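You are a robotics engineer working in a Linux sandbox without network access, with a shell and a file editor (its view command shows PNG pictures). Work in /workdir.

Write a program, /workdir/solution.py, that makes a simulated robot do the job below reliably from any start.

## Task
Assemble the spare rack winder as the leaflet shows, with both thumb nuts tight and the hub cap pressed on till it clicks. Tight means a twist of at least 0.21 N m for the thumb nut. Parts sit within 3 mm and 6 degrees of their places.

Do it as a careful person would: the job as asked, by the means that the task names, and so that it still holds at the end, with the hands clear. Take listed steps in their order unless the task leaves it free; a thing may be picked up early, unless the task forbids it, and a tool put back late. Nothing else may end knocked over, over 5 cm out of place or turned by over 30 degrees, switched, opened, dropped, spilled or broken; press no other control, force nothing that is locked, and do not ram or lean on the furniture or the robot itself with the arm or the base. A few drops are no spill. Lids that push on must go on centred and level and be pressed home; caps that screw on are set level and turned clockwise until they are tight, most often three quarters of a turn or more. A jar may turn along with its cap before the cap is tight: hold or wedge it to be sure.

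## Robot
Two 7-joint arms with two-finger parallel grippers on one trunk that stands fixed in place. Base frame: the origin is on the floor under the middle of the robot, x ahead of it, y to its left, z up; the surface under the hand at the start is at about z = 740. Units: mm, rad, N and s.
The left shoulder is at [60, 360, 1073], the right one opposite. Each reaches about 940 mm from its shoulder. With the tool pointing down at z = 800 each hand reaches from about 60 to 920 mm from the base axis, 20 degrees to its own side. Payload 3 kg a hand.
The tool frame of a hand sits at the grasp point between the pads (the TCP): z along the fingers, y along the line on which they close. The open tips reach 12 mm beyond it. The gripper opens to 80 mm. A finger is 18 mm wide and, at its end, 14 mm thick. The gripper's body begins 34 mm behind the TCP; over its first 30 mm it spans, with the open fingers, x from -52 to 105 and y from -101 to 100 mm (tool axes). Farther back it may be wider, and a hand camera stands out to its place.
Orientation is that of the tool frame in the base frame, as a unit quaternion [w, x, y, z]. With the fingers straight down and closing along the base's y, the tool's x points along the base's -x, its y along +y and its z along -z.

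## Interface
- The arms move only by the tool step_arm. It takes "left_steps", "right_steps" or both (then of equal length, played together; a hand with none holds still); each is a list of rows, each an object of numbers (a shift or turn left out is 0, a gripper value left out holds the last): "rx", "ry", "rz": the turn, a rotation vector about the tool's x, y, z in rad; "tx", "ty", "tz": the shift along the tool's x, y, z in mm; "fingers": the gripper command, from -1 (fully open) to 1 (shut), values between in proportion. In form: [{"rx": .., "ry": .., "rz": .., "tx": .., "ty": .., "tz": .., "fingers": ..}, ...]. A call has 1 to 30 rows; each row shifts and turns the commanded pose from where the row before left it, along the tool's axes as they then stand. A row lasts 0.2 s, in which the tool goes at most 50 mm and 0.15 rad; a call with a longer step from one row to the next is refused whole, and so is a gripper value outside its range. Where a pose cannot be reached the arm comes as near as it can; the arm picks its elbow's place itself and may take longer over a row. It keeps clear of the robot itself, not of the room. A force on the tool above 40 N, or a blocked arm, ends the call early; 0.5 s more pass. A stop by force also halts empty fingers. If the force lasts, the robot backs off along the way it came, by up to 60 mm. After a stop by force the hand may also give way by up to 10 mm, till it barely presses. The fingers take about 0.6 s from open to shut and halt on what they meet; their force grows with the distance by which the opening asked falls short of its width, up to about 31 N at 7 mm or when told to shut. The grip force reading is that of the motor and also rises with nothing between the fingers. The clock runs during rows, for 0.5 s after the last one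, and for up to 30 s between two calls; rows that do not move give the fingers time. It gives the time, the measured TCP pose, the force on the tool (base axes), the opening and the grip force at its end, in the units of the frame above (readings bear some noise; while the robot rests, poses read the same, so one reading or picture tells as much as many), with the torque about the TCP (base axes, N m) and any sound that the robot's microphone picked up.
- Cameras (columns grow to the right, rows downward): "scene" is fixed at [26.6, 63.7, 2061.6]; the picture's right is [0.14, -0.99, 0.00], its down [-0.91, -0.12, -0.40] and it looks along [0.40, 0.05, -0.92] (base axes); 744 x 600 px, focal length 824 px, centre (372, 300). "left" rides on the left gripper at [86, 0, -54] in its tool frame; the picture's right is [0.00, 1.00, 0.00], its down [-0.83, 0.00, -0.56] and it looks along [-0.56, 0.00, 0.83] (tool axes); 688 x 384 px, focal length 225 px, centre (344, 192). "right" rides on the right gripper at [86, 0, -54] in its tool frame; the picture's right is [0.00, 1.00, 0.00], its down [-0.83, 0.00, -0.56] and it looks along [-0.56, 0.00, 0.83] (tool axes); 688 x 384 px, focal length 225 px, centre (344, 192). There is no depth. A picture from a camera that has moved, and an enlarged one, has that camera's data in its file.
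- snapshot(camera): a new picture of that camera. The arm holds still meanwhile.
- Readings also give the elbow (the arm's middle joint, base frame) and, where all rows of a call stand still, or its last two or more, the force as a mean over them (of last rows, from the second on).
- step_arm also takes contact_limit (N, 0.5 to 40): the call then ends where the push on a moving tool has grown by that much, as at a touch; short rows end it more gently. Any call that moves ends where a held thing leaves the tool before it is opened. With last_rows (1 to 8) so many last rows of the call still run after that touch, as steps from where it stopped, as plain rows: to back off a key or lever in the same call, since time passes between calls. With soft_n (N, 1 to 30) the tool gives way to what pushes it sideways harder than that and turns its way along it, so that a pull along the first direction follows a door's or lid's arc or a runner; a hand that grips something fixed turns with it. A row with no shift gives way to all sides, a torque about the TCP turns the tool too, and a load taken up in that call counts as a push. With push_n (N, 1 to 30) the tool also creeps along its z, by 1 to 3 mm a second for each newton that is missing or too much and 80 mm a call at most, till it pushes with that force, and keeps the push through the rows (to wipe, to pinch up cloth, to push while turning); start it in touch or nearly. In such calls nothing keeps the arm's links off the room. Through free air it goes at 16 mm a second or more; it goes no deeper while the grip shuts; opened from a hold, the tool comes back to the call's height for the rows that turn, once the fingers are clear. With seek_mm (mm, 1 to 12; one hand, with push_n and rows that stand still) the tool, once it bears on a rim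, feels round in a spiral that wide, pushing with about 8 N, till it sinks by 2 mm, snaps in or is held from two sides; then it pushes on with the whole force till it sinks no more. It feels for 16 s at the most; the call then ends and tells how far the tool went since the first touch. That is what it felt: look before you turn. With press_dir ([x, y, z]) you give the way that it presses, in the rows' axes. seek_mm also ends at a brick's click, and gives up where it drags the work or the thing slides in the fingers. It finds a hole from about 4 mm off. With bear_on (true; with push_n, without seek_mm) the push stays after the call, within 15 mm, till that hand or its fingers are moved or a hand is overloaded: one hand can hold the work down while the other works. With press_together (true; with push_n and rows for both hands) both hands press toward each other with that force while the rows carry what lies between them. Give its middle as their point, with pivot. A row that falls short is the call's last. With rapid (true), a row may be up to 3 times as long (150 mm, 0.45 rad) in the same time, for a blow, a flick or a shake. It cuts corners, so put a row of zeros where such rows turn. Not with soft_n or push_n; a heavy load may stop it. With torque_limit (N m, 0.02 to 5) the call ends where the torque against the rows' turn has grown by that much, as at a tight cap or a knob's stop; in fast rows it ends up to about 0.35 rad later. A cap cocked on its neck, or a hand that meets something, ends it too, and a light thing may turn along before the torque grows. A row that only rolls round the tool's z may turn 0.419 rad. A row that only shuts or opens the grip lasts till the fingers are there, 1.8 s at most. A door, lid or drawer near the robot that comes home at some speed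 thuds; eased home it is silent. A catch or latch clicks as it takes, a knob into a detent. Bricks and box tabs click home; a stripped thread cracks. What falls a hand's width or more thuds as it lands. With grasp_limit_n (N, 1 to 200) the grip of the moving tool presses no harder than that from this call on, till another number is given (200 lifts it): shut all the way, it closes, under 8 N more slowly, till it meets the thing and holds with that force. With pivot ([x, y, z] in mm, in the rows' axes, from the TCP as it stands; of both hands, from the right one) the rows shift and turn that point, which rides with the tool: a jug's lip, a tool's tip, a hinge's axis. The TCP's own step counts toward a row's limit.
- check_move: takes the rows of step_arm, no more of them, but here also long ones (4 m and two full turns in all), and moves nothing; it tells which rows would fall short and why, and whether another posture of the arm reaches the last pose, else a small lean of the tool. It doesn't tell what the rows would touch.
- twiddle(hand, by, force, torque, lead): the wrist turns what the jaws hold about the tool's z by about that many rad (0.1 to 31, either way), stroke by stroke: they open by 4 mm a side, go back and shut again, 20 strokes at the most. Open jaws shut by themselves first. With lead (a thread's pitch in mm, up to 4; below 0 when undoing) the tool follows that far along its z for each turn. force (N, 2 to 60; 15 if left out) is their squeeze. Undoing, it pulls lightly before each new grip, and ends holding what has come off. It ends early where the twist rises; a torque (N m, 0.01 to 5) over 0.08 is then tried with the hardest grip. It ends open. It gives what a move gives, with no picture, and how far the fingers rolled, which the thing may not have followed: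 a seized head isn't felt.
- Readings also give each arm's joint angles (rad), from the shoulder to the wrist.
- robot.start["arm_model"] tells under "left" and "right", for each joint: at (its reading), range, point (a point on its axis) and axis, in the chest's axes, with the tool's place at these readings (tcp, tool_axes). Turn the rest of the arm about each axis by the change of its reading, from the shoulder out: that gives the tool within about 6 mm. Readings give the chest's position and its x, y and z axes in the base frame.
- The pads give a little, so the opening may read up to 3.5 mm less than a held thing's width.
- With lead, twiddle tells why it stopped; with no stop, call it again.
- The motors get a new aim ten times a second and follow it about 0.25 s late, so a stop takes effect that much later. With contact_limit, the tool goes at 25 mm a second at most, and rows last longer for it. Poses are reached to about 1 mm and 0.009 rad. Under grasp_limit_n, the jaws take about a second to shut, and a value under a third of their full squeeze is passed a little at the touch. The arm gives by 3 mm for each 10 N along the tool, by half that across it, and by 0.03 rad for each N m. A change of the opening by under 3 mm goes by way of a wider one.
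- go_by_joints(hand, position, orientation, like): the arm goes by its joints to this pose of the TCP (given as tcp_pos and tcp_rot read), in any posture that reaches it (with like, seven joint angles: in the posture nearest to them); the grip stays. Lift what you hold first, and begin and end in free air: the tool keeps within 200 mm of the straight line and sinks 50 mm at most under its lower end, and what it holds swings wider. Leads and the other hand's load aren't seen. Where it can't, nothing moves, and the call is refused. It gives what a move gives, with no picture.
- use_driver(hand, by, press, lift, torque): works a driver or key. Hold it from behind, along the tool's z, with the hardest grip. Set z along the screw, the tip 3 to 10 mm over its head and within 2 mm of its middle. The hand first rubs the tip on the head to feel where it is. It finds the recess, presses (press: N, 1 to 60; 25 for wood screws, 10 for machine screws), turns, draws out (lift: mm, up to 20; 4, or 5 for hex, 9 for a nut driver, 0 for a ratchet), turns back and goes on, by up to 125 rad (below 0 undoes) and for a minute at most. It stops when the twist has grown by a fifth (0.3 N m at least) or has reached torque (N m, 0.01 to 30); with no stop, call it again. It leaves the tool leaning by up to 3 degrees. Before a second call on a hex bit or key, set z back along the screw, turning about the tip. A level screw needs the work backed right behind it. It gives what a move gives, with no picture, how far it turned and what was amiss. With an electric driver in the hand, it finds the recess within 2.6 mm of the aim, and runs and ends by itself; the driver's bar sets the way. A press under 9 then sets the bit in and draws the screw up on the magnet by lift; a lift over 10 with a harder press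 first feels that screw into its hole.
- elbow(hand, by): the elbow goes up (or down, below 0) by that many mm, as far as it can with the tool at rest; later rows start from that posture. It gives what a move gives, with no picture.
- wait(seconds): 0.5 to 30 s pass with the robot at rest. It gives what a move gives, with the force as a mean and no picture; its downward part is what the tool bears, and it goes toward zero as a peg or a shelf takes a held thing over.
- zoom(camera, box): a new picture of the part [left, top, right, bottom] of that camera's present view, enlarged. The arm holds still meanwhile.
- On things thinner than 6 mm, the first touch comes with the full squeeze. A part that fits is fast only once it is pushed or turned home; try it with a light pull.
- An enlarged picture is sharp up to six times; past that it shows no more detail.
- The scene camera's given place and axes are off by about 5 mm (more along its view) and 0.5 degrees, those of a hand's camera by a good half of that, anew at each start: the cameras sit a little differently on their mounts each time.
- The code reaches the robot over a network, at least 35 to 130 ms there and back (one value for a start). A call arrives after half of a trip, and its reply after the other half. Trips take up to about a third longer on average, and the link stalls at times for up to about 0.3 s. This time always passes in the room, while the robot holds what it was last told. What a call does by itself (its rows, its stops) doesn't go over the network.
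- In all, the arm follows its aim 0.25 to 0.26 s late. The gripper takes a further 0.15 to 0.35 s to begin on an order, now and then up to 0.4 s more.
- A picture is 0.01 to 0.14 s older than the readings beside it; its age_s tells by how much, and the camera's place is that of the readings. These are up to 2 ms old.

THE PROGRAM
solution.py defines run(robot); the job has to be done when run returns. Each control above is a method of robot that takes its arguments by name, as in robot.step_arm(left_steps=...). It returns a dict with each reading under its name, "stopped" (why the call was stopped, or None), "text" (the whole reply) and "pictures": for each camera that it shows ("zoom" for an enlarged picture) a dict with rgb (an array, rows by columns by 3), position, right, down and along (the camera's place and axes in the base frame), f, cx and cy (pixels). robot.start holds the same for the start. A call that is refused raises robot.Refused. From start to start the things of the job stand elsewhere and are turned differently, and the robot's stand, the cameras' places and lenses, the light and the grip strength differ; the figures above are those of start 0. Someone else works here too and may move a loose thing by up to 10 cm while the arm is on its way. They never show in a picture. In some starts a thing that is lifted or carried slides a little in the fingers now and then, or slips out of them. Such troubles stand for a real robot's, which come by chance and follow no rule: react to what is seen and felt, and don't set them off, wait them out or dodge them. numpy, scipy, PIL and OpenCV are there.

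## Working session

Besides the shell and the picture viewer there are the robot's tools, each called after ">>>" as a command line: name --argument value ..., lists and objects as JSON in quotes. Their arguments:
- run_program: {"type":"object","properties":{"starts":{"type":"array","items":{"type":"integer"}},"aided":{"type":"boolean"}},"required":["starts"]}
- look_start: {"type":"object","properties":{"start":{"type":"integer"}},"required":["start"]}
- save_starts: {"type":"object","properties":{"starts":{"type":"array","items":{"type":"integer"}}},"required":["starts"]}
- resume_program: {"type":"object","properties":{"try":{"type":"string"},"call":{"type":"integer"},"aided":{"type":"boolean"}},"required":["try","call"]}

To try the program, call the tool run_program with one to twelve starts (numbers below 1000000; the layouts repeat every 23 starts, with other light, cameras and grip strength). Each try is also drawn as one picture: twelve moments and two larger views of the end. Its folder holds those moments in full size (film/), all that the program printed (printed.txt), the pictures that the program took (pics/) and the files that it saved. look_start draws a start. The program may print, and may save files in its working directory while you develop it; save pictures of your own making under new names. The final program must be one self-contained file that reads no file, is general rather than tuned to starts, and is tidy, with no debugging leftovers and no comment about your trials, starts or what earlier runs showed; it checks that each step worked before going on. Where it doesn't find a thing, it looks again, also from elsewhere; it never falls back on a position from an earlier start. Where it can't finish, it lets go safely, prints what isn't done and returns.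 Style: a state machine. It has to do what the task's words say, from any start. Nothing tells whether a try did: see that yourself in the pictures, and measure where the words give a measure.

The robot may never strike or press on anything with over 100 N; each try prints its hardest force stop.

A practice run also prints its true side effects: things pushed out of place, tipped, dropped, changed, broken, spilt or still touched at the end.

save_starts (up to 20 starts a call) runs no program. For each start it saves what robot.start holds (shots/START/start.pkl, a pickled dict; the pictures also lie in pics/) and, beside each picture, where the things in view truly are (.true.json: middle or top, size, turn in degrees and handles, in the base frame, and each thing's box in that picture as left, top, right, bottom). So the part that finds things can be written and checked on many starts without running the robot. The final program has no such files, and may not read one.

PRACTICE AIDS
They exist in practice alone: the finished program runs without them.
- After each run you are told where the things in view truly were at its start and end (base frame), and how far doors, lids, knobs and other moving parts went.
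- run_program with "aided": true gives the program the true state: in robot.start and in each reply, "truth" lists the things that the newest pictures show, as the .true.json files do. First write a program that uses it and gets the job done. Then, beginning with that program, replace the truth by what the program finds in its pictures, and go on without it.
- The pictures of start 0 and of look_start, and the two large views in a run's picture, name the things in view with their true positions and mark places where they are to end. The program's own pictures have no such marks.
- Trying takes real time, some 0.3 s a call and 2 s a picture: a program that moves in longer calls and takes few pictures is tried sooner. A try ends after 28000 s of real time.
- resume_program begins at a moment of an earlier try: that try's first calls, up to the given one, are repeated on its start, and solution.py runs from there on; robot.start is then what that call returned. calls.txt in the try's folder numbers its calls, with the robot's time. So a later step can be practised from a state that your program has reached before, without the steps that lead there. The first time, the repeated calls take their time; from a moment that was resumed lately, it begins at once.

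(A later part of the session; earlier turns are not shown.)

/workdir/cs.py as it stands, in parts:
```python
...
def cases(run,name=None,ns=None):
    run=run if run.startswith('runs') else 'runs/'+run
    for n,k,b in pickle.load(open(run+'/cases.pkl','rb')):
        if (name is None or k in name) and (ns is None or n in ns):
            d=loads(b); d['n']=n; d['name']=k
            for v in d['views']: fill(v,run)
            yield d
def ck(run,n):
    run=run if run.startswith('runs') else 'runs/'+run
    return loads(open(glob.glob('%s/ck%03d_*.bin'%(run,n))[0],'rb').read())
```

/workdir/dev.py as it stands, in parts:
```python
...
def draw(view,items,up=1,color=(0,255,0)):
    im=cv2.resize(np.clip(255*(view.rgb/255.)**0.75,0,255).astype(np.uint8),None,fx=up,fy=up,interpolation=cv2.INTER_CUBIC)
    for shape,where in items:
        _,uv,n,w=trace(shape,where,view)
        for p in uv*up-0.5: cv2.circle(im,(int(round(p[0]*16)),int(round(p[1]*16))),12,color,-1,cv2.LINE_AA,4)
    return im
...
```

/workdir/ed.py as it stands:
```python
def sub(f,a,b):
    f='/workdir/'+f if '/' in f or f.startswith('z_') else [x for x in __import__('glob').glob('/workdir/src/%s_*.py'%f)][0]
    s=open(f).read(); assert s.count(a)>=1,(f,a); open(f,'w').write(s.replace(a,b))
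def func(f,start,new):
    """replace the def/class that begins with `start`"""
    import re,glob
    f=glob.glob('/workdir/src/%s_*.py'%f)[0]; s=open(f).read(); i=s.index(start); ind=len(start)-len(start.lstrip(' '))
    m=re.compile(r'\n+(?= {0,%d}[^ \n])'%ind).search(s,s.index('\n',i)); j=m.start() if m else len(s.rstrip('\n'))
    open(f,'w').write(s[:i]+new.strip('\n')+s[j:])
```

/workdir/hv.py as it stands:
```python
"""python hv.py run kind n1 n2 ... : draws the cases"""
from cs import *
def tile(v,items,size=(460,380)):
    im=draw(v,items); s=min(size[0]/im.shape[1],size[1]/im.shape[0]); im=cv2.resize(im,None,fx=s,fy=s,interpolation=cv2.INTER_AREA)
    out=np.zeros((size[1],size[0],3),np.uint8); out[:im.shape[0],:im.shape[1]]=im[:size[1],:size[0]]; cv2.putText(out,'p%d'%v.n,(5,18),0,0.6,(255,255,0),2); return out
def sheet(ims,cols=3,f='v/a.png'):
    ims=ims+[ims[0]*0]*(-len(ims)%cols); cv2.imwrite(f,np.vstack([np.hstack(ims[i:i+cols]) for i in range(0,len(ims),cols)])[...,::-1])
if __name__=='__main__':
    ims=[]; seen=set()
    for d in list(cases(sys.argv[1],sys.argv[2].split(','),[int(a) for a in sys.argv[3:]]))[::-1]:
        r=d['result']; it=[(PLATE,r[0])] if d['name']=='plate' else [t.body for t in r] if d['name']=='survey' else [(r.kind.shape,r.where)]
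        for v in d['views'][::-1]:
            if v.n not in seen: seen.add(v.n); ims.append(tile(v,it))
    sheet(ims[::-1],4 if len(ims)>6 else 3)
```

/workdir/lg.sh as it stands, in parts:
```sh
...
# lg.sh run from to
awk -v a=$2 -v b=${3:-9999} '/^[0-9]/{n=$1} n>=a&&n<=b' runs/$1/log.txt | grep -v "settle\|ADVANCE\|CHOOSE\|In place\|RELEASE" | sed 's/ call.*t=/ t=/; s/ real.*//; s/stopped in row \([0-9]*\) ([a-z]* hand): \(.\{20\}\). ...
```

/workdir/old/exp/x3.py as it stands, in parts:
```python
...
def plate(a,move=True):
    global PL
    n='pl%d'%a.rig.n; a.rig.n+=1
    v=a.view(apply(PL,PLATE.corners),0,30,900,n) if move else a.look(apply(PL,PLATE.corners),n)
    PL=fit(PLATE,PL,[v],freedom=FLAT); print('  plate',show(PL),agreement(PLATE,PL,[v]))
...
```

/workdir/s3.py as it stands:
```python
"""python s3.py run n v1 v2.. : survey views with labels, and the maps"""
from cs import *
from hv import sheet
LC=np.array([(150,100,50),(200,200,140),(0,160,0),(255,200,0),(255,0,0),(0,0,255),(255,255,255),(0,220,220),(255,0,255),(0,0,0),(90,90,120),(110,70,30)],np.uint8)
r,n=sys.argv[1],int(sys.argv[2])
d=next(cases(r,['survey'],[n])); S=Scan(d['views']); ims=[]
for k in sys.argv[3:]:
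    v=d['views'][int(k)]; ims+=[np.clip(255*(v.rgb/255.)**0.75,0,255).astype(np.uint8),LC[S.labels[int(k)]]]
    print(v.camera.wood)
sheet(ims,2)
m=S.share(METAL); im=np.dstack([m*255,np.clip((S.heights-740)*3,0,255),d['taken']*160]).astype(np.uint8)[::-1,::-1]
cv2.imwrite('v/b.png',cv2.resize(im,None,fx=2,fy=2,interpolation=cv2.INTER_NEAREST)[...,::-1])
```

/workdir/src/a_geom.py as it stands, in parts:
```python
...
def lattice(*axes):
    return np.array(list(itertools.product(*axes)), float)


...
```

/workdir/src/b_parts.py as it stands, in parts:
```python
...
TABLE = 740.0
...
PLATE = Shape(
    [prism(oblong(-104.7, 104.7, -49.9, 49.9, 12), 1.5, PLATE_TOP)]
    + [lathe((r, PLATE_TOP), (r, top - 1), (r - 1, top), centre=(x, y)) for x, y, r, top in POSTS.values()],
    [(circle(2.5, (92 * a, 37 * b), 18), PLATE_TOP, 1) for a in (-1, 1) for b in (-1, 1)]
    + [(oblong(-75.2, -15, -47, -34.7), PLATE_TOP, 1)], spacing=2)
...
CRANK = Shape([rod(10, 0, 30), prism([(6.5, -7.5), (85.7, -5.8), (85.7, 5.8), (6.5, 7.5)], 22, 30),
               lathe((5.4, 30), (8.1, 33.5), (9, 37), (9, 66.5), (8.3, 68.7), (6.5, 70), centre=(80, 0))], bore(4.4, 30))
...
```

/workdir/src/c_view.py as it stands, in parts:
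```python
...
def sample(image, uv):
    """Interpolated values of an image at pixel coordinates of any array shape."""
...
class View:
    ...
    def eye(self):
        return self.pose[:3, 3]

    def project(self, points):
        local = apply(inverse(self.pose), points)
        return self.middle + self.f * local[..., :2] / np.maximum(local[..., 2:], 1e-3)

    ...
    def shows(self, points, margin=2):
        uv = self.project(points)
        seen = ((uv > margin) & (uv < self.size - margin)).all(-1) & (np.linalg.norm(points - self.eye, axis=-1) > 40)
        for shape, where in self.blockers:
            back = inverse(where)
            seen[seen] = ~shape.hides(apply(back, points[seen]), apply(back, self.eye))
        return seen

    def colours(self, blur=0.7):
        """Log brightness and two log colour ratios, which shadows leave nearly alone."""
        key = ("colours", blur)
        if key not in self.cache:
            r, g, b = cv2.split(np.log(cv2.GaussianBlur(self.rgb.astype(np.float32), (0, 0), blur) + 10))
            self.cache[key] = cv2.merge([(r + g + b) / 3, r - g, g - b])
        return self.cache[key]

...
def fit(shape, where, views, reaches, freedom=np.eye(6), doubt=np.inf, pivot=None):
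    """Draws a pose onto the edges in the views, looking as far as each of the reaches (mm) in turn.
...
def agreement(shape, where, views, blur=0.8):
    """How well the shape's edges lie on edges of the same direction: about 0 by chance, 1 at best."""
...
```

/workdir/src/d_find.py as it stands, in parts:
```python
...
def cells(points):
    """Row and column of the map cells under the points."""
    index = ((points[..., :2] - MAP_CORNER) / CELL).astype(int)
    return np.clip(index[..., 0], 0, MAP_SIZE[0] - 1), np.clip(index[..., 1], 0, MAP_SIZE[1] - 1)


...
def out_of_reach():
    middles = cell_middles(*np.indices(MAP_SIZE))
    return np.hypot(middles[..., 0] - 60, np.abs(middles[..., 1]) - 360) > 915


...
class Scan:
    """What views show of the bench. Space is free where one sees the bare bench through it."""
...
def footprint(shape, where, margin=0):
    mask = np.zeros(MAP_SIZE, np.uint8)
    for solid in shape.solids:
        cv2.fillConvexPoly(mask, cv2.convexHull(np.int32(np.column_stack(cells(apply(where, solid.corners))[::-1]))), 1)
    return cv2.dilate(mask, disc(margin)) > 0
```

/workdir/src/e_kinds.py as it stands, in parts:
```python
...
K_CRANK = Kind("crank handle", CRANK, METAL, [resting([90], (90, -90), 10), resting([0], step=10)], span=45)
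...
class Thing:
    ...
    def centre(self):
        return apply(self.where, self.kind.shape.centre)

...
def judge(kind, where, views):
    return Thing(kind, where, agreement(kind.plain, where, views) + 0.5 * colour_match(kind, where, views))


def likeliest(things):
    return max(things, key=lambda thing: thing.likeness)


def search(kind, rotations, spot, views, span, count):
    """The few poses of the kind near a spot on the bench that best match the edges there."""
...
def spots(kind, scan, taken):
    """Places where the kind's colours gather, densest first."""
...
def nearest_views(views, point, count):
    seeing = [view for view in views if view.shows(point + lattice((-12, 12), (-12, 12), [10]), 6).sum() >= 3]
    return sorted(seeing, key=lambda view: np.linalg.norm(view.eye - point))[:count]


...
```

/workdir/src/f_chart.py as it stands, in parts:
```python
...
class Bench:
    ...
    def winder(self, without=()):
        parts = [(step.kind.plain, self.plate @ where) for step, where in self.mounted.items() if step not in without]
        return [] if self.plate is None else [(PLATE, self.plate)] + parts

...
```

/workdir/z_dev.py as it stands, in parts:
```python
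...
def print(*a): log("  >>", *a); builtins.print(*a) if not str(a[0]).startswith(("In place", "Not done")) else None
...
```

View /workdir/v/a.png

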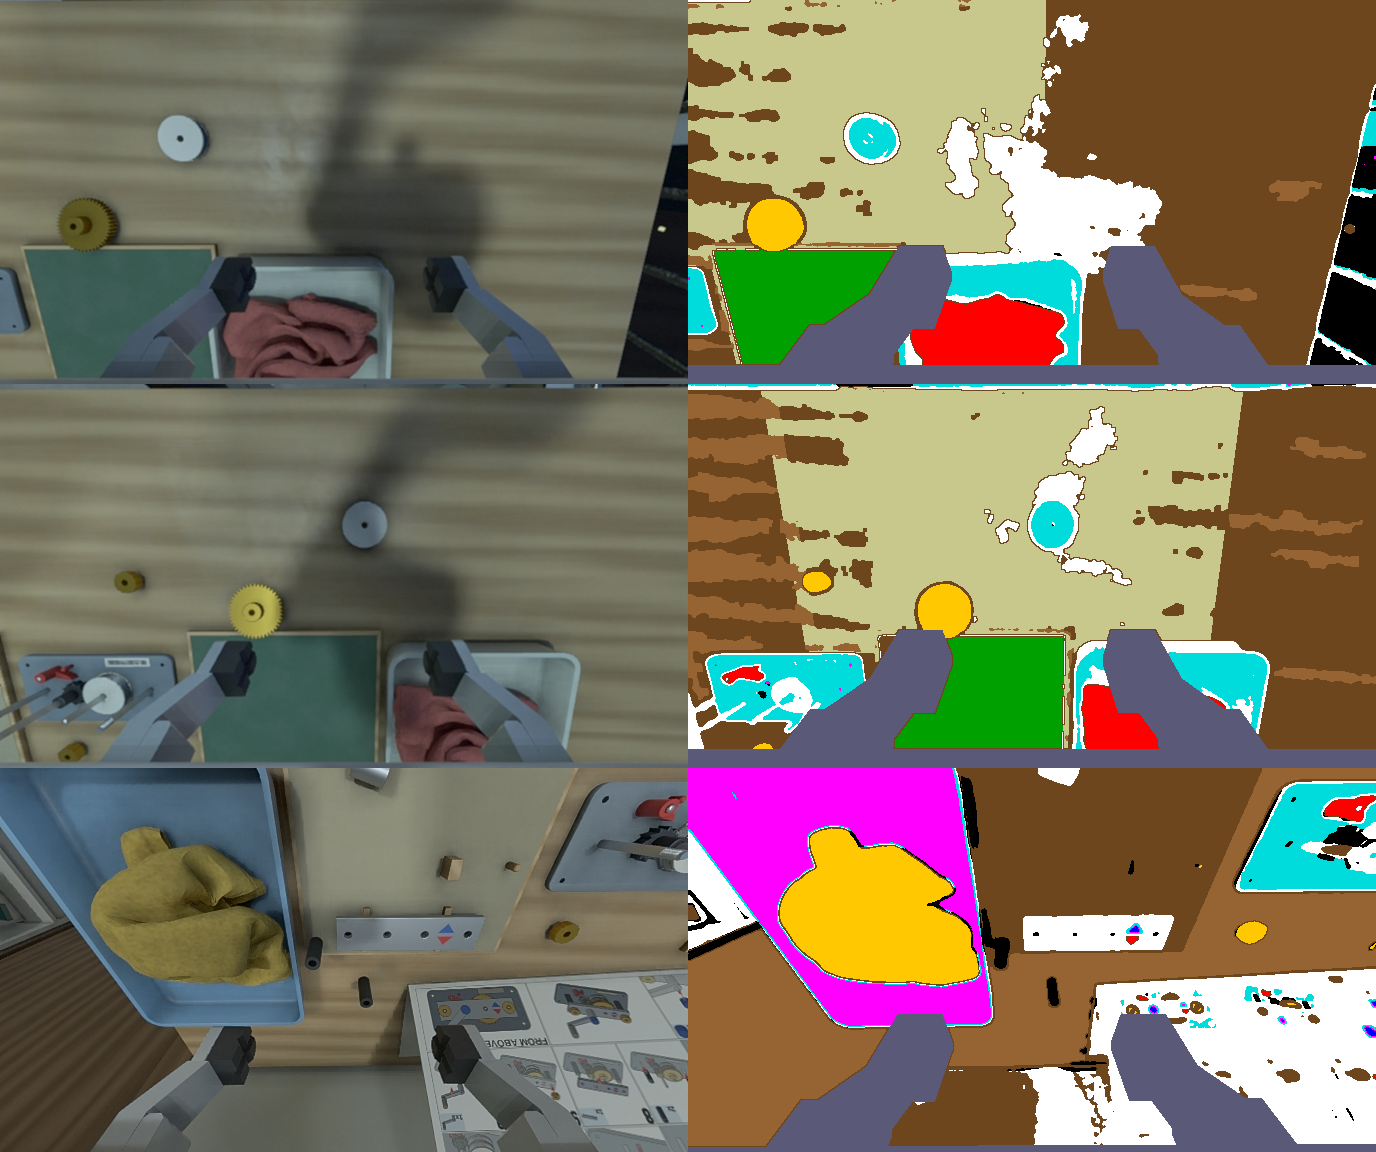

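View /workdir/v/b.png

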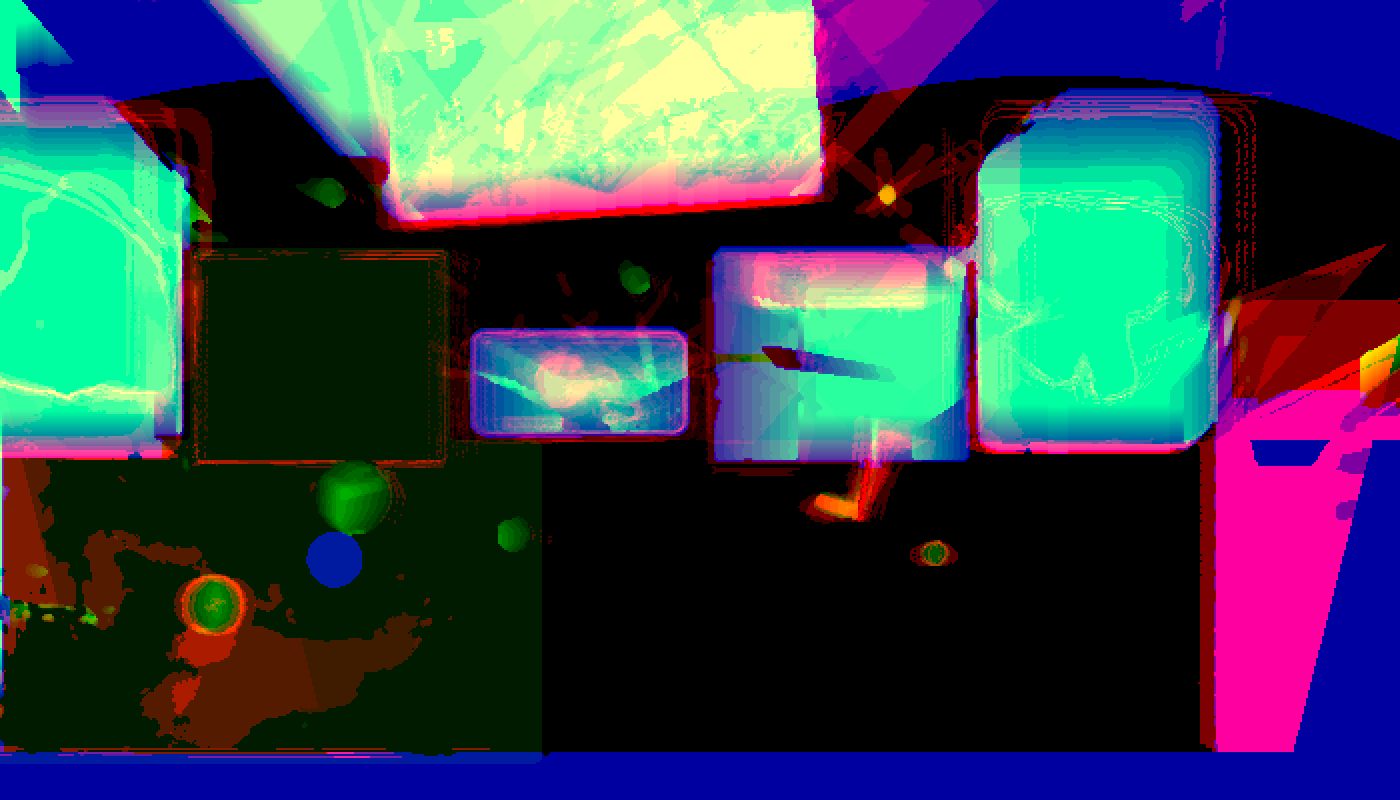

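```bash
cd /workdir && export OMP_NUM_THREADS=1 && cat > w1.py <<'EOF'
from cs import *
runs=sorted(r for r in os.listdir('runs') if r[:3] in('020','021') or r in('018_start0','018_start3','018_start5'))
seen=set()
for r in runs:
    s=r.split('start')[1]
    if s in seen: continue
    seen.add(s)
    d=next(cases(r,['survey'])); job,_=ck(r,d['n']); px,py=job.bench.plate[:2,3]
    out=''
    for cam in dict.fromkeys(v.camera for v in d['views']):
        vs=[v for v in d['views'] if v.camera is cam]; side=np.sign(np.mean([v.eye[1] for v in vs])-py)
        out+=' | w %.2f %.2f :'%tuple(cam.wood[1:])
        for y in (-100,100,300,500):
            P=lattice(np.arange(px-260,px-130,6),py+side*np.arange(y-100,y+100,6),[740])
            c=np.vstack([sample(v.colours(1.2),v.project(P)[v.shows(P)]) for v in vs if v.shows(P).any()])
            out+=' %3.0f,%3.0f'%tuple(100*(np.median(c,0)-cam.wood)[1:])
    print('%3s'%s,out,flush=True)
EOF
python w1.py
```

```text
  0  | w 0.21 0.32 :   1,  0  -1, -3  -1, -2  -0, -1 | w 0.14 0.26 :   0,  0  -1, -2  -1, -2  -1, -2
  3  | w 0.17 0.32 :   1,  0  -0, -1  -0, -2  -0, -1 | w 0.09 0.24 :   1,  1  -1, -2  -0, -2   1,  1
  5  | w 0.18 0.34 :   0,  0  -1, -4  -1, -4  -1, -3 | w 0.18 0.32 :   1,  1  -0, -2  -1, -2  -1, -2
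  1  | w 0.22 0.33 :  -0,  1  -1, -2  -1, -3  -0, -2 | w 0.19 0.32 :   1,  0  -0, -1  -1, -2  -0, -2
 11  | w 0.22 0.33 :   1,  2  -1, -1  -1, -2  -1, -1 | w 0.19 0.33 :   1,  0  -0, -1  -0, -2   0, -2
 12  | w 0.19 0.36 :   0,  0  -0, -1  -1, -3   0, -0 | w 0.23 0.36 :   1,  2   1,  0   0, -0   1,  0
 14  | w 0.18 0.29 :   1,  1  -0, -2  -1, -4  -0, -1 | w 0.16 0.28 :   1,  1  -0, -1  -0, -2   0, -0
 19  | w 0.15 0.30 :   1,  1  -0, -2  -1, -3  -1, -3 | w 0.14 0.28 :   1,  1  -1, -2  -1, -2  -1, -2
  2  | w 0.19 0.30 :   1, -1  -0, -3  -1, -2  -1, -3 | w 0.16 0.26 :   1,  2  -0, -1  -1, -3  -1, -3
 21  | w 0.18 0.29 :   1,  1  -0, -3  -1, -3  -1, -2 | w 0.14 0.25 :   1,  1  -1, -2  -0, -2   0, -0
 22  | w 0.18 0.30 :   0,  0  -1, -2  -1, -3  -1, -1 | w 0.15 0.26 :   0,  0  -0, -2  -1, -2  -1, -2
  4  | w 0.16 0.30 :   0,  0  -1, -2  -1, -3  -1, -2 | w 0.18 0.27 :   1,  1  -0, -1  -1, -3  -1, -3
  6  | w 0.16 0.31 :   1,  0  -1, -3  -0, -2   0, -0 | w 0.11 0.26 :   0,  1  -0, -1  -1, -2  -0, -1
  7  | w 0.08 0.26 :   1,  2  -0, -1  -1, -3  -1, -2 | w 0.15 0.29 :   1,  1  -0, -1  -1, -2   0, -0
  9  | w 0.16 0.32 :   1,  1  -1, -5  -0, -2  -1, -3 | w 0.14 0.29 :   1,  1  -0, -2  -0, -2   0, -1
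 10  | w 0.18 0.35 :   2,  3  -1, -5  -1, -1  -1, -3 | w 0.13 0.30 :   1,  0  -1, -2  -1, -2   0, -1
 13  | w 0.07 0.30 :  -5, -7  -7,-11  -8,-12  -7, -9 | w 0.10 0.26 :   1,  1  -0, -1  -0, -1   0, -0
 15  | w 0.14 0.28 :   1,  2  -1, -3  -1, -3  -0, -2 | w 0.17 0.30 :   0,  0  -0, -1  -1, -1  -0, -2
  8  | w 0.21 0.33 :  -1, -0  -1, -1  -1, -2  -0, -2 | w 0.22 0.33 :   1,  1  -0, -1  -1, -2  -1, -3
```

```bash
cd /workdir && export OMP_NUM_THREADS=1 && cat > e22.py <<'EOF'
from ed import *
func('c','    def learn_wood(self','''
    def learn_wood(self, views):
        """Takes the commonest colour on the near half of the bench for that of its wood."""
        near = lattice(range(380, 580, 8), range(-450, 551, 8), [TABLE])
        self.wood = np.median(np.vstack([sample(view.colours(1.2), view.project(near))[view.shows(near)]
                                         for view in views]), 0)
        pixels = np.vstack([view.colours(1.2)[::4, ::4].reshape(-1, 3) for view in views])
        for _ in range(2):
            alike = pixels[np.abs(pixels - self.wood)[:, 1:].max(1) < 0.08]
            self.wood = np.median(alike, 0)
        self.wood = np.median(alike[alike[:, 0] > self.wood[0]], 0)
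''')
EOF
python e22.py; cat > w2.py <<'EOF'
from cs import *
runs=sorted(r for r in os.listdir('runs') if r[:3] in('020','021'))
seen=set()
for r in runs:
    s=r.split('start')[1]
    if s in seen: continue
    seen.add(s)
    d=next(cases(r,['survey'])); out=''
    for cam in dict.fromkeys(v.camera for v in d['views']):
        old=cam.wood; cam.learn_wood([v for v in d['views'] if v.camera is cam]); out+=' %s'%(cam.wood-old)
    print(s,out)
EOF
python w2.py; python s3.py 021_start15 141 0 6 11
```

```text
1  [-0.  0.  0.] [-0.  0.  0.]
11  [-0.  0.  0.] [-0.  0.  0.]
12  [-0.  0. -0.] [-0.01  0.    0.  ]
14  [-0. -0. -0.] [ 0. -0. -0.]
19  [-0.  0. -0.] [ 0. -0. -0.]
2  [-0.  0.  0.] [ 0. -0. -0.]
21  [-0.  0. -0.] [ 0. -0. -0.]
22  [-0. -0. -0.] [ 0. -0. -0.]
4  [-0. -0. -0.] [-0.  0.  0.]
6  [-0. -0. -0.] [ 0. -0. -0.]
7  [ 0. -0. -0.] [ 0. -0. -0.]
9  [-0.  0.  0.] [ 0. -0. -0.]
10  [-0.  0.  0.] [ 0. -0. -0.]
13  [ 0.39 -0.07 -0.09] [ 0. -0. -0.]
15  [-0.  0. -0.] [ 0. -0. -0.]
8  [-0.  0.  0.] [-0.  0.  0.]
[4.74 0.14 0.29]
[4.82 0.17 0.3 ]
[4.82 0.17 0.3 ]
```

View /workdir/v/a.png

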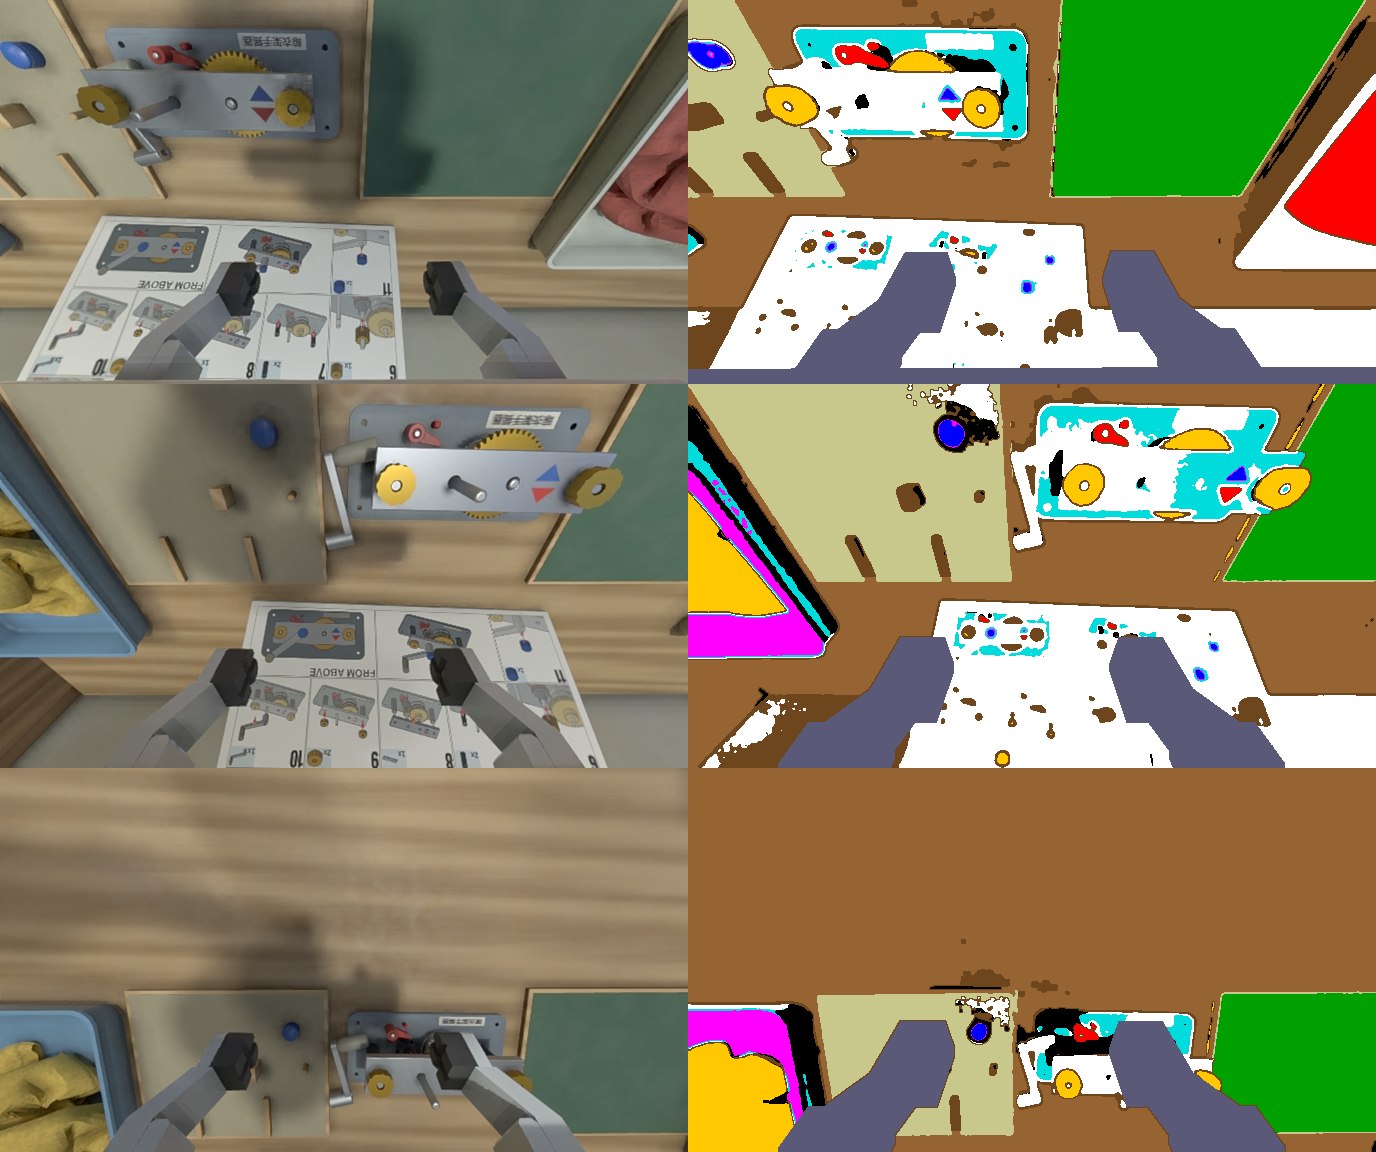

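```bash
cd /workdir && export OMP_NUM_THREADS=1 && grep -n SURVEY runs/021_start15/log.txt | head -3; cat > s4.py <<'EOF'
from cs import *
from hv import sheet,tile
r='021_start15'
ims=[]
for n in (3,143):
    d=next(cases(r,['survey'],[n])); S=Scan(d['views']); job,_=ck(r,n); b=job.bench
    taken=S.furniture & ~footprint(PLATE,b.plate,10)|out_of_reach()
    for shape,where in b.winder()[1:]: taken|=footprint(shape,where,4)
    sp=spots(K_CRANK,S,taken); print(n,[tuple(s[:2].astype(int).tolist()) for s in sp], taken[cells(np.array([646,17]))],S.furniture[cells(np.array([690,5]))])
    for spot in [s for s in sp if np.linalg.norm(s[:2]-(646,17))<70]+[np.array([646,17,740.])]:
        views=nearest_views(S.views,spot,4)
        starts=search(K_CRANK,K_CRANK.rests[0],spot,views[:3],45,4)
        T=[judge(K_CRANK,fit(CRANK,w,views,(5,4,3,2,2,1.5)),views) for w in starts]
        print(spot,[(t.centre.round(),round(t.likeness,2),round(agreement(CRANK,t.where,views),2)) for t in T])
    t=likeliest(T)
    for v in views:
        im=draw(v,[t.body],2); u=(v.project(spot)*2).astype(int); im=np.pad(im,((200,200),(200,200),(0,0))); ims.append(im[u[1]+30:u[1]+370,u[0]+30:u[0]+370])
sheet(ims,4)
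EOF
python s4.py | sed 's/np.float64//g; s/array//g'
```

```text
6:3 SURVEY [ratchet wheel on the shaft] call 26 t=61 real 87
314:119 SURVEY [thumb nut on the right stud] call 422 t=736 real 1813
329:125 SURVEY [thumb nut on the right stud] call 458 t=825 real 1990
3 [(719, -181), (615, 299), (727, 195), (721, -65), (475, 253), (663, -659), (689, 5), (763, -245), (685, -577), (603, 25), (919, 317), (575, 157), (781, -53), (837, 527), (965, 409), (785, 109)] False False
[689.   5. 740.] [(([653.,  18., 752.]), (0.58), (0.39)), (([644.,  11., 749.]), (0.54), (0.37)), (([644.,  -0., 751.]), (0.35), (0.23)), (([644.,  15., 751.]), (0.41), (0.32))]
[603.  25. 740.] [(([637.,  -5., 759.]), (0.34), (0.29)), (([639.,  10., 748.]), (0.44), (0.32)), (([639.,   5., 749.]), (0.29), (0.25)), (([571.,  -1., 752.]), (0.27), (0.23))]
[646.  17. 740.] [(([646.,  17., 753.]), (0.91), (0.62)), (([646.,  13., 749.]), (0.61), (0.4)), (([650.,  -3., 751.]), (0.52), (0.3)), (([647.,  13., 749.]), (0.31), (0.26))]
143 [(653, -639), (687, 3), (863, 577), (605, 17), (575, 177), (957, 313), (653, 81), (851, 323), (685, -585), (791, 247), (785, -621), (837, 523), (785, 141), (577, -55), (777, -45), (623, 511)] False False
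[687.   3. 740.] [(([651.,  17., 752.]), (0.5), (0.37)), (([642.,  13., 748.]), (0.31), (0.26)), (([646.,  12., 750.]), (0.51), (0.37)), (([650.,   2., 749.]), (0.38), (0.26))]
[605.  17. 740.] [(([635.,  12., 750.]), (0.4), (0.29)), (([640.,  -4., 751.]), (0.39), (0.27)), (([621.,  -3., 758.]), (0.19), (0.23)), (([631.,  11., 748.]), (0.39), (0.33))]
[653.  81. 740.] [(([609., 105., 766.]), (0.18), (0.17)), (([653.,  66., 759.]), (0.22), (0.26)), (([609.,  51., 759.]), (0.25), (0.25)), (([648.,  61., 768.]), (0.22), (0.22))]
[646.  17. 740.] [(([644.,  17., 753.]), (0.72), (0.55)), (([644.,  12., 750.]), (0.51), (0.37)), (([630., -13., 752.]), (0.23), (0.26)), (([642.,  -3., 757.]), (0.25), (0.25))]
```

View /workdir/v/a.png

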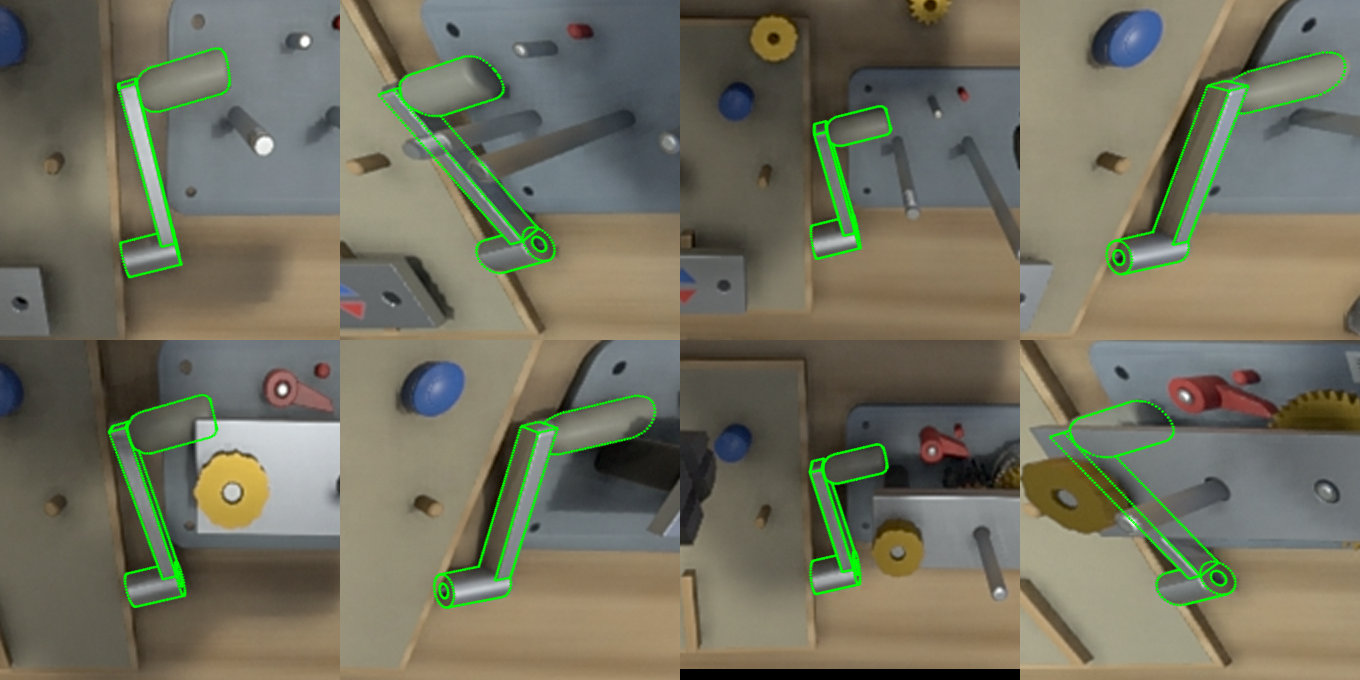

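```bash
cd /workdir && for s in 2 14 8 10; do echo "== $s"; awk '/^[0-9]/{p=($0 ~ /crank/)} p' runs/021_start$s/log.txt | grep -v "settle\|ADVANCE\|CHOOSE\|In place\|RELEASE" | sed 's/ call.*//; s/\[crank handle on the shaft\]//; s/stopped in row \([0-9]*\) ([a-z]* hand): \(.\{20\}\).*\(\[.*\[\)/r\1 \2 \3/; s/  */ /g; s/ [0-9.]*s$//' | cut -c1-150 | tr '\n' '|' | sed 's/|\([0-9]\)/\n\1/g'; echo; done
```

```text
== 2
140 INSPECT | examine p599 crank handle [ 479.4 -259.1 750.8] t93 y5.7 off 4.9 L0.91
141 PLAN | grasp right c68 lean-54 op34 h1 [ 564. -305. 765.] tilt39 tw-120 st455
142 GRASP | loose p603 [ 0.3 -0. ] L1.13
143 CARRY | held p608 d [-0.1 -0.5 -0.1] r [ 1.5 -2.8 1.1] L1.20 op16.7| placing c45 [ 600. -137. 861.] tilt51 tw98 st640 part [621.8 -59.2 803.3] t[-0. -0.] y-110.4
144 ALIGN | held p612 d [-0.5 -0.2 -0.2] r [ 0.5 -0.2 -0.3] L0.64 op16.7| plate p613 moved [ 0.5 -0.6] yaw -90.39 m0.59
145 INSERT | stop: r4 the force on the too [ 600.8 -137.6 894.5] [-0.8 2.8 -1.6]| held p618 d [-1.5 -0.2 0.7] r [ 0.3 -3.5 0.3] L0.65 op16.7| plate p619 moved [-0.3 0.4] yaw -90.13 m0.66| >> The crank handle did not go on.| at [ 26.1 -1.1 114. ] t[2. 3.3] y-20.5 F [-0.4 0.3 0.2]
146 ALIGN | held p621 d [-0. -0. -0.2] r [ 1.6 -0.7 1.4] L0.66 op16.7| plate p622 moved [ 0.5 -0.5] yaw -90.55 m0.64
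147 INSERT | stop: r2 the force on the too [ 601.1 -136.6 902.9] [-0.1 -0.9 -0.2]| held p625 d [-0.7 -0.6 -0.5] r [ 0. 0.4 -0.8] L0.66 op16.7| plate p626 moved [ 0. -0.5] yaw -90.68 m0.57| >> The crank handle did not go on.| at [ 23.4 -0.3 113.8] t[ 0.3 -0.4] y-19.3 F [ 0.6 -0.3 -1.2]
148 ALIGN | held p628 d [-0.1 0. 0.2] r [-0.2 0.2 -0.2] L0.65 op16.7| plate p629 moved [-0.2 0.7] yaw -90.44 m0.66
149 INSERT | stop: r2 the force on the too [ 600.8 -137.2 902. ] [-0.2 0.1 -0.1]| held p634 d [-0.1 -0.1 -0.2] r [ 0.1 0. -0. ] L0.65 op16.7| plate p635 moved [-0. 0.6] yaw -90.45 m0.63| >> The crank handle did not go on.| at [ 26.3 -0.1 114.1] t[ 0.2 -0.9] y-20.2 F [-0.7 0.6 -0.5]
150 ALIGN | held p637 d [ 0.1 0.1 -0. ] r [ 0. -0. 0.1] L0.66 op16.7| plate p638 moved [-0.2 -0.5] yaw -90.53 m0.68
151 INSERT | stop: r2 the force on the too [ 600.8 -137.7 902.1] [0.6 0. 0.4]| held p643 d [ 56.9 72.7 -60.7] r [64.3 -0.8 59.2] L0.54 op16.7| plate p644 moved [ 0.5 -0.5] yaw -90.02 m0.39| >> The crank handle did not go on.| at [124.6 49. 113.6] t[ 0.1 -0.9] y-107.5 F [-0.3 -0.9 -1. ]
152 ALIGN | held p646 d [-0.5 5.4 -0.2] r [2.9 0.2 2.6] L0.50 op16.7| plate p647 moved [-0.3 0. ] yaw -90.23 m0.62
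153 CARRY | held p648 d [-0.7 -0.1 0.6] r [-0.2 -0.1 -0. ] L0.48 op16.7| placing c34 [ 667. -114. 868.] tilt48 tw-133 st544 part [621.9 -59.4 811.3] t[-0. -0.] y-50.2
154 ALIGN | held p653 d [-53.5 -77.7 59.8] r [-72.7 5.5 -59.4] L0.89 op16.7| plate p654 moved [0. 0.] yaw -90.23 m0.00
155 RELOCATE | plate p657 moved [0. 0.] yaw -90.23 m0.00| plate p657 moved [0. 0.] yaw -90.23 m0.00
156 RELOCATE | plate p661 moved [0. 0.] yaw -90.23 m0.00| plate p661 moved [0. 0.] yaw -90.23 m0.00
157 RELOCATE | plate p666 moved [17.9 17.9] yaw -49.64 m0.07| plate p666 moved [0. 0.] yaw -49.64 m0.00| >> relocate: the wall plate does not show
158 RECOVER 
159 CARRY | held p671 d [-0.2 0.4 0.5] r [-0.8 -1.2 -0.2] L0.82 op16.7| placing c46 [ 600. -137. 860.] tilt53 tw97 st643 part [621.9 -59.4 803.3] t[-0. 0.] y-110.2
160 ALIGN | held p676 d [-1.7 -0.3 0.9] r [ 2.5 -5.9 2.2] L0.66 op16.7| plate p677 moved [ 0.5 -0.7] yaw -90.14 m0.58
161 INSERT | stop: r2 the force on the too [ 602.1 -138. 902.7] [-0.5 0.1 -0.4]| held p682 d [-0.3 -0.7 -1.2] r [ 0.6 0.6 -0.4] L0.63 op16.7| plate p683 moved [-0.2 0.5] yaw -90.63 m0.60| >> The crank handle did not go on.| at [ 24.9 1.9 114. ] t[ 0.4 -1. ] y-19.7 F [-0.5 0.7 -0.3]
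162 CARRY | held p685 d [0. 0.2 0.1] r [-0. -0.1 0.2] L0.66 op16.7| placing c10 [439. -59. 797.] tilt48 tw82 st494 part [469.1 16.6 740.2] t[ 0.3 -0.9] y-117.6
163 SET_DOWN | held p688 d [-0.1 0. 0.4] r [-0.1 0.1 0.1] L0.69 op16.7| stop: r6 the force on the too [438.6 -58.9 798.5] [ 0.7 -0.7 -0.2]
164 INSPECT | examine p696 crank handle [470.8 18.7 741.8] t[ 2.3 -8.9] y-114.9 off 8.0 L0.72
165 PLAN | grasp right c7 lean0 op36 h0 [472. 14. 773.] tilt9 tw-19 st463
166 GRASP | loose p699 [-0.3 -0.8] L0.88
167 CARRY | held p706 d [-3. 0.6 -0.1] r [-1.2 -6.5 0.6] L1.05 op18.9| placing c3 [621. -59. 836.] tilt7 tw57 st541 part [622. -59.6 803.3] t[ 0. -0.] y-50.6
168 ALIGN | held p709 d [ 0.8 0.1 -0.3] r [-0.1 0.4 0. ] L0.73 op18.9| plate p710 moved [0.6 0.4] yaw -90.94 m0.83
169 INSERT | at [25.8 0.1 64.7] t[-0.4 -0.3] y40.2 F [ 2.6 -2.4 0.1]
171 CHECK | plate p721 moved [-0.7 0.1] yaw -90.53 m0.85| mounted p720 [25. -0. 63.2] t[ 0. -0.] y39.0 L0.72
185 CHECK | plate p761 moved [0.3 0.4] yaw -90.51 m0.85| mounted p760 [25. 0. 62.3] t[0.1 0.1] y38.6 L0.79|
== 14
 >> The hub cap is moved to a free spot first.
141 INSPECT | examine p579 crank handle [616.7 104.8 750.3] t89 y-57.4 off 1.1 L1.03
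142 PLAN | grasp left c65 lean-48 op34 h1 [614. 8. 756.] tilt41 tw-58 st549
143 GRASP | loose p583 [-0.1 0. ] L1.16
144 CARRY | scene p592 agreement 0.59| held p591 d [ 0.1 -0.5 0.5] r [ 0.1 1.9 -0.2] L1.14 op16.7| placing c40 [796. 72. 859.] tilt50 tw-23 st638 part [718.8 47.8 803.3] t[0. 0.] y11.4
145 ALIGN | scene p597 agreement 0.70| held p596 d [-0.7 0.3 -0.4] r [ 0.3 -0.2 -0.1] L0.63 op16.7| plate p598 moved [0.8 0.4] yaw -88.84 m0.72
146 INSERT | stop: r2 the force on the too [796.6 72.8 897.8] [ 0.2 0.1 -0.7]| scene p606 agreement 0.71| held p605 d [-0.2 -0.1 -0. ] r [-0.2 -0. -0.3] L0.68 op16.7| plate p607 moved [-0.1 -0.6] yaw -88.82 m0.74| >> The crank handle did not go on.| at [ 24.3 0.4 113.7] t[-0. 0.2] y100.3 F [ 0.2 -0.1 -1.1]
147 ALIGN | scene p610 agreement 0.71| held p609 d [ 0.1 0.1 -0.2] r [0.2 0. 0.2] L0.66 op16.7| plate p611 moved [0.4 0.8] yaw -88.96 m0.73
148 INSERT | at [25.3 0. 64.6] t[0. 0.2] y100.2 F [ 0.5 -0.2 -0.3]
150 CHECK | plate p622 moved [-0.6 -0.4] yaw -88.77 m0.78| mounted p621 [25. 0. 63.8] t[-0. 0.2] y101.7 L0.88
151 ADJUST 
153 CHECK | plate p633 moved [ 0.2 -0.2] yaw -88.58 m0.82| mounted p632 [25. -0. 63.3] t[0.2 0. ] y38.0 L1.09
167 CHECK | plate p667 moved [ 0.3 -0.3] yaw -88.69 m0.84| mounted p666 [25. 0. 62.9] t[0. 0.] y36.6 L0.99
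168 ADJUST 
170 CHECK | plate p677 moved [-0.1 0.6] yaw -88.68 m0.85| mounted p676 [25. 0. 62.9] t[0. 0.1] y39.3 L1.13|
== 8
128 INSPECT | examine p497 crank handle [ 631.5 -355.8 759.3] t89 y-165.6 off 1.2 L1.03
129 PLAN | grasp right c60 lean-48 op34 h1 [ 540. -323. 765.] tilt41 tw38 st414
130 GRASP | loose p500 [-0.2 -0.4] L1.23
131 CARRY | scene p506 agreement -0.01| held p505 d [-0.2 0.1 -0.1] r [-0.3 0.9 -0.7] L1.22 op16.6| placing c40 [596. -84. 858.] tilt49 tw97 st655 part [617. -6.8 803.3] t[0. 0.] y-110.7
132 ALIGN | scene p511 agreement -0.00| held p510 d [-2.5 0. 3.9] r [ 0.8 -3.6 0.4] L0.67 op16.5| plate p512 moved [0. 0.1] yaw -90.52 m0.69
133 INSERT | stop: r3 the force on the too [598.8 -83.9 901.6] [ 0. -0.8 -0.1]| scene p516 agreement -0.00| held p515 d [ 3.5 0.3 -3.9] r [3.3 0.1 3. ] L0.73 op16.5| plate p517 moved [ 0.1 -0.3] yaw -90.31 m0.69| >> The crank handle did not go on.| at [ 26.2 5. 113.8] t[ 0.5 -0.2] y-25.0 F [ 0.2 0.6 -1.4]
134 ALIGN | scene p520 agreement 0.00| held p519 d [ 1.4 0.3 -0.4] r [-1.8 4.6 -0.6] L0.72 op16.5| plate p521 moved [-0. 0.] yaw -90.47 m0.72
135 INSERT | stop: r10 the force on the too [601. -84.7 859.3] [ 0.2 -0.7 0.3]| scene p525 agreement -0.00| held p524 d [ 0.1 -0. -0.1] r [-0.5 0.1 -0.4] L0.67 op16.5| plate p526 moved [ 0.3 -0.2] yaw -90.47 m0.66| at [24.6 0.2 63.3] t[-0. -0.4] y-19.1 F [ 0.2 -0.7 0.3]
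137 CHECK | plate p532 moved [0.3 0.2] yaw -90.73 m0.78| mounted p531 [25. -0. 64.9] t[ 0.2 -0.1] y-16.6 L0.92
138 ADJUST 
140 CHECK | plate p543 moved [-0.6 -0.1] yaw -90.63 m0.86| mounted p542 [25. -0. 63.8] t[ 0.1 -0.1] y39.2 L0.65
154 CHECK | plate p576 moved [-0. -0.] yaw -90.70 m0.88| mounted p575 [25. -0. 64.5] t[ 0.1 -0. ] y39.0 L0.37| mounted p578 [25. -0. 64.] t[0.1 0. ] y36.4 L0.73
155 ADJUST 
157 CHECK | plate p588 moved [-0.4 -0.2] yaw -90.51 m0.84| mounted p587 [25. 0. 64.5] t[0.1 0.1] y38.7 L0.69|
== 10
97 INSPECT [crank handle to a free spot]| examine p293 crank handle [ 773.8 -271.7 759.2] t90 y177.2 off 1.8 L0.98
98 PLAN [crank handle to a free spot]| grasp right c92 lean-48 op27 h1 [ 697. -209. 766.] tilt42 tw18 st636
99 GRASP [crank handle to a free spot]| loose p296 [-0.2 -1.2] L1.09| stop: r10 the force on the too [ 696.9 -209.7 769.7] [0.3 0.3 0.3]| >> The fingers did not close on the crank handle.
100 INSPECT [crank handle to a free spot]| examine p305 crank handle [ 774.1 -271.9 759.2] t90 y177.2 off 0.4 L0.96
101 PLAN [crank handle to a free spot]| grasp right c34 lean90 op17 h3 [ 732. -244. 766.] tilt1 tw-58 st599
102 GRASP [crank handle to a free spot]| loose p308 [-0.5 0.1] L1.09
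103 CARRY [crank handle to a free spot]| held p315 d [-0.5 -0.4 0.9] r [-0.3 0. 0.4] L0.99 op7.3| placing c90 [493. -8. 758.] tilt0 tw-54 st480 part [542.7 -9.8 750. ] t90 y-150.3
104 SET_DOWN [crank handle to a free spot]| held p318 d [ 0.4 -0. -0.3] r [-0.1 -0. -0. ] L1.08 op7.3| stop: r6 the force on the too [492.3 -8.6 757.6] [ 0. -0.6 0.6]
147 INSPECT | examine p574 crank handle [541.8 -9.8 749.5] t89 y-150.1 off 0.8 L0.94
148 PLAN | grasp right c61 lean-48 op34 h1 [445. -2. 756.] tilt41 tw18 st508
149 GRASP | loose p577 [0. 0.2] L1.23
150 CARRY | held p584 d [-0.2 -0.7 0.1] r [-0.3 0.1 -1.3] L1.21 op16.9| placing c43 [660. -59. 859.] tilt48 tw70 st644 part [717.8 -2.9 803.3] t[0. 0.] y-140.6
151 ALIGN | held p588 d [ 0.1 0.2 -0.5] r [ 1.9 -1. 1.8] L0.85 op16.9| plate p589 moved [-0.6 -0.7] yaw -90.25 m0.79
152 INSERT | stop: r3 the force on the too [662.4 -60.9 896.9] [-0.9 0.2 -0.4]| held p595 d [-0.5 -0.4 0.5] r [-0.8 0. -0.8] L0.83 op16.9| plate p596 moved [0.3 0.3] yaw -90.30 m0.77| >> The crank handle did not go on.| at [ 24.6 -0.8 115. ] t[0.7 0.6] y-48.8 F [ 0.8 -0.5 0.2]
153 ALIGN | held p598 d [ 0.2 0.2 -0.1] r [ 0.1 -0. 0.3] L0.82 op16.9| plate p599 moved [-0.3 -0.2] yaw -90.10 m0.75
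154 INSERT | stop: r2 the force on the too [661.7 -61.7 899.5] [ 0.3 0. -0.2]| held p602 d [-0.2 -0.2 -0.3] r [ 0.1 0.2 -0.3] L0.84 op16.9| plate p603 moved [ 0.3 -0.7] yaw -90.33 m0.76| >> The crank handle did not go on.| at [ 24.1 -0.4 113.4] t[0.7 0.4] y-49.5 F [-0.4 -0.3 -0.8]
155 ALIGN | held p605 d [ 51.4 73.7 -55.5] r [61.7 -0.9 56.8] L0.65 op16.9| plate p606 moved [-0.2 0.8] yaw -90.10 m0.71
156 CARRY | held p607 d [-51.7 -74.2 55.9] r [-61.7 0.9 -57.2] L0.84 op16.9| placing c41 [661. -61. 859.] tilt47 tw71 st649 part [717.5 -3.4 803.3] t[0. 0.] y-140.1
157 ALIGN | held p610 d [ 0.2 0.7 -0.3] r [ 0.3 -0.5 0.7] L0.83 op16.9| plate p611 moved [-0.1 0.8] yaw -90.21 m0.78
158 INSERT | at [25.2 1. 64.3] t[0. 0.7] y-50.4 F [ 0.7 0.8 -0.8]
160 CHECK | plate p620 moved [ 0.5 -0.4] yaw -90.55 m0.86| mounted p619 [25. 0. 63.8] t[ 0. -0.1] y-46.5 L0.86
161 ADJUST 
163 CHECK | plate p631 moved [ 0.3 -0.1] yaw -90.60 m0.84| mounted p630 [25. -0. 63.] t[ 0. -0.] y38.7 L0.52
177 CHECK | plate p665 moved [ 0.6 -0.6] yaw -90.62 m0.79| mounted p664 [25. 0. 62.6] t[0.1 0. ] y36.7 L0.95
178 ADJUST 
180 CHECK | plate p675 moved [-0.2 -0.4] yaw -90.50 m0.84| mounted p674 [25. 0. 62.3] t[0.1 0.2] y39.9 L0.61|
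```

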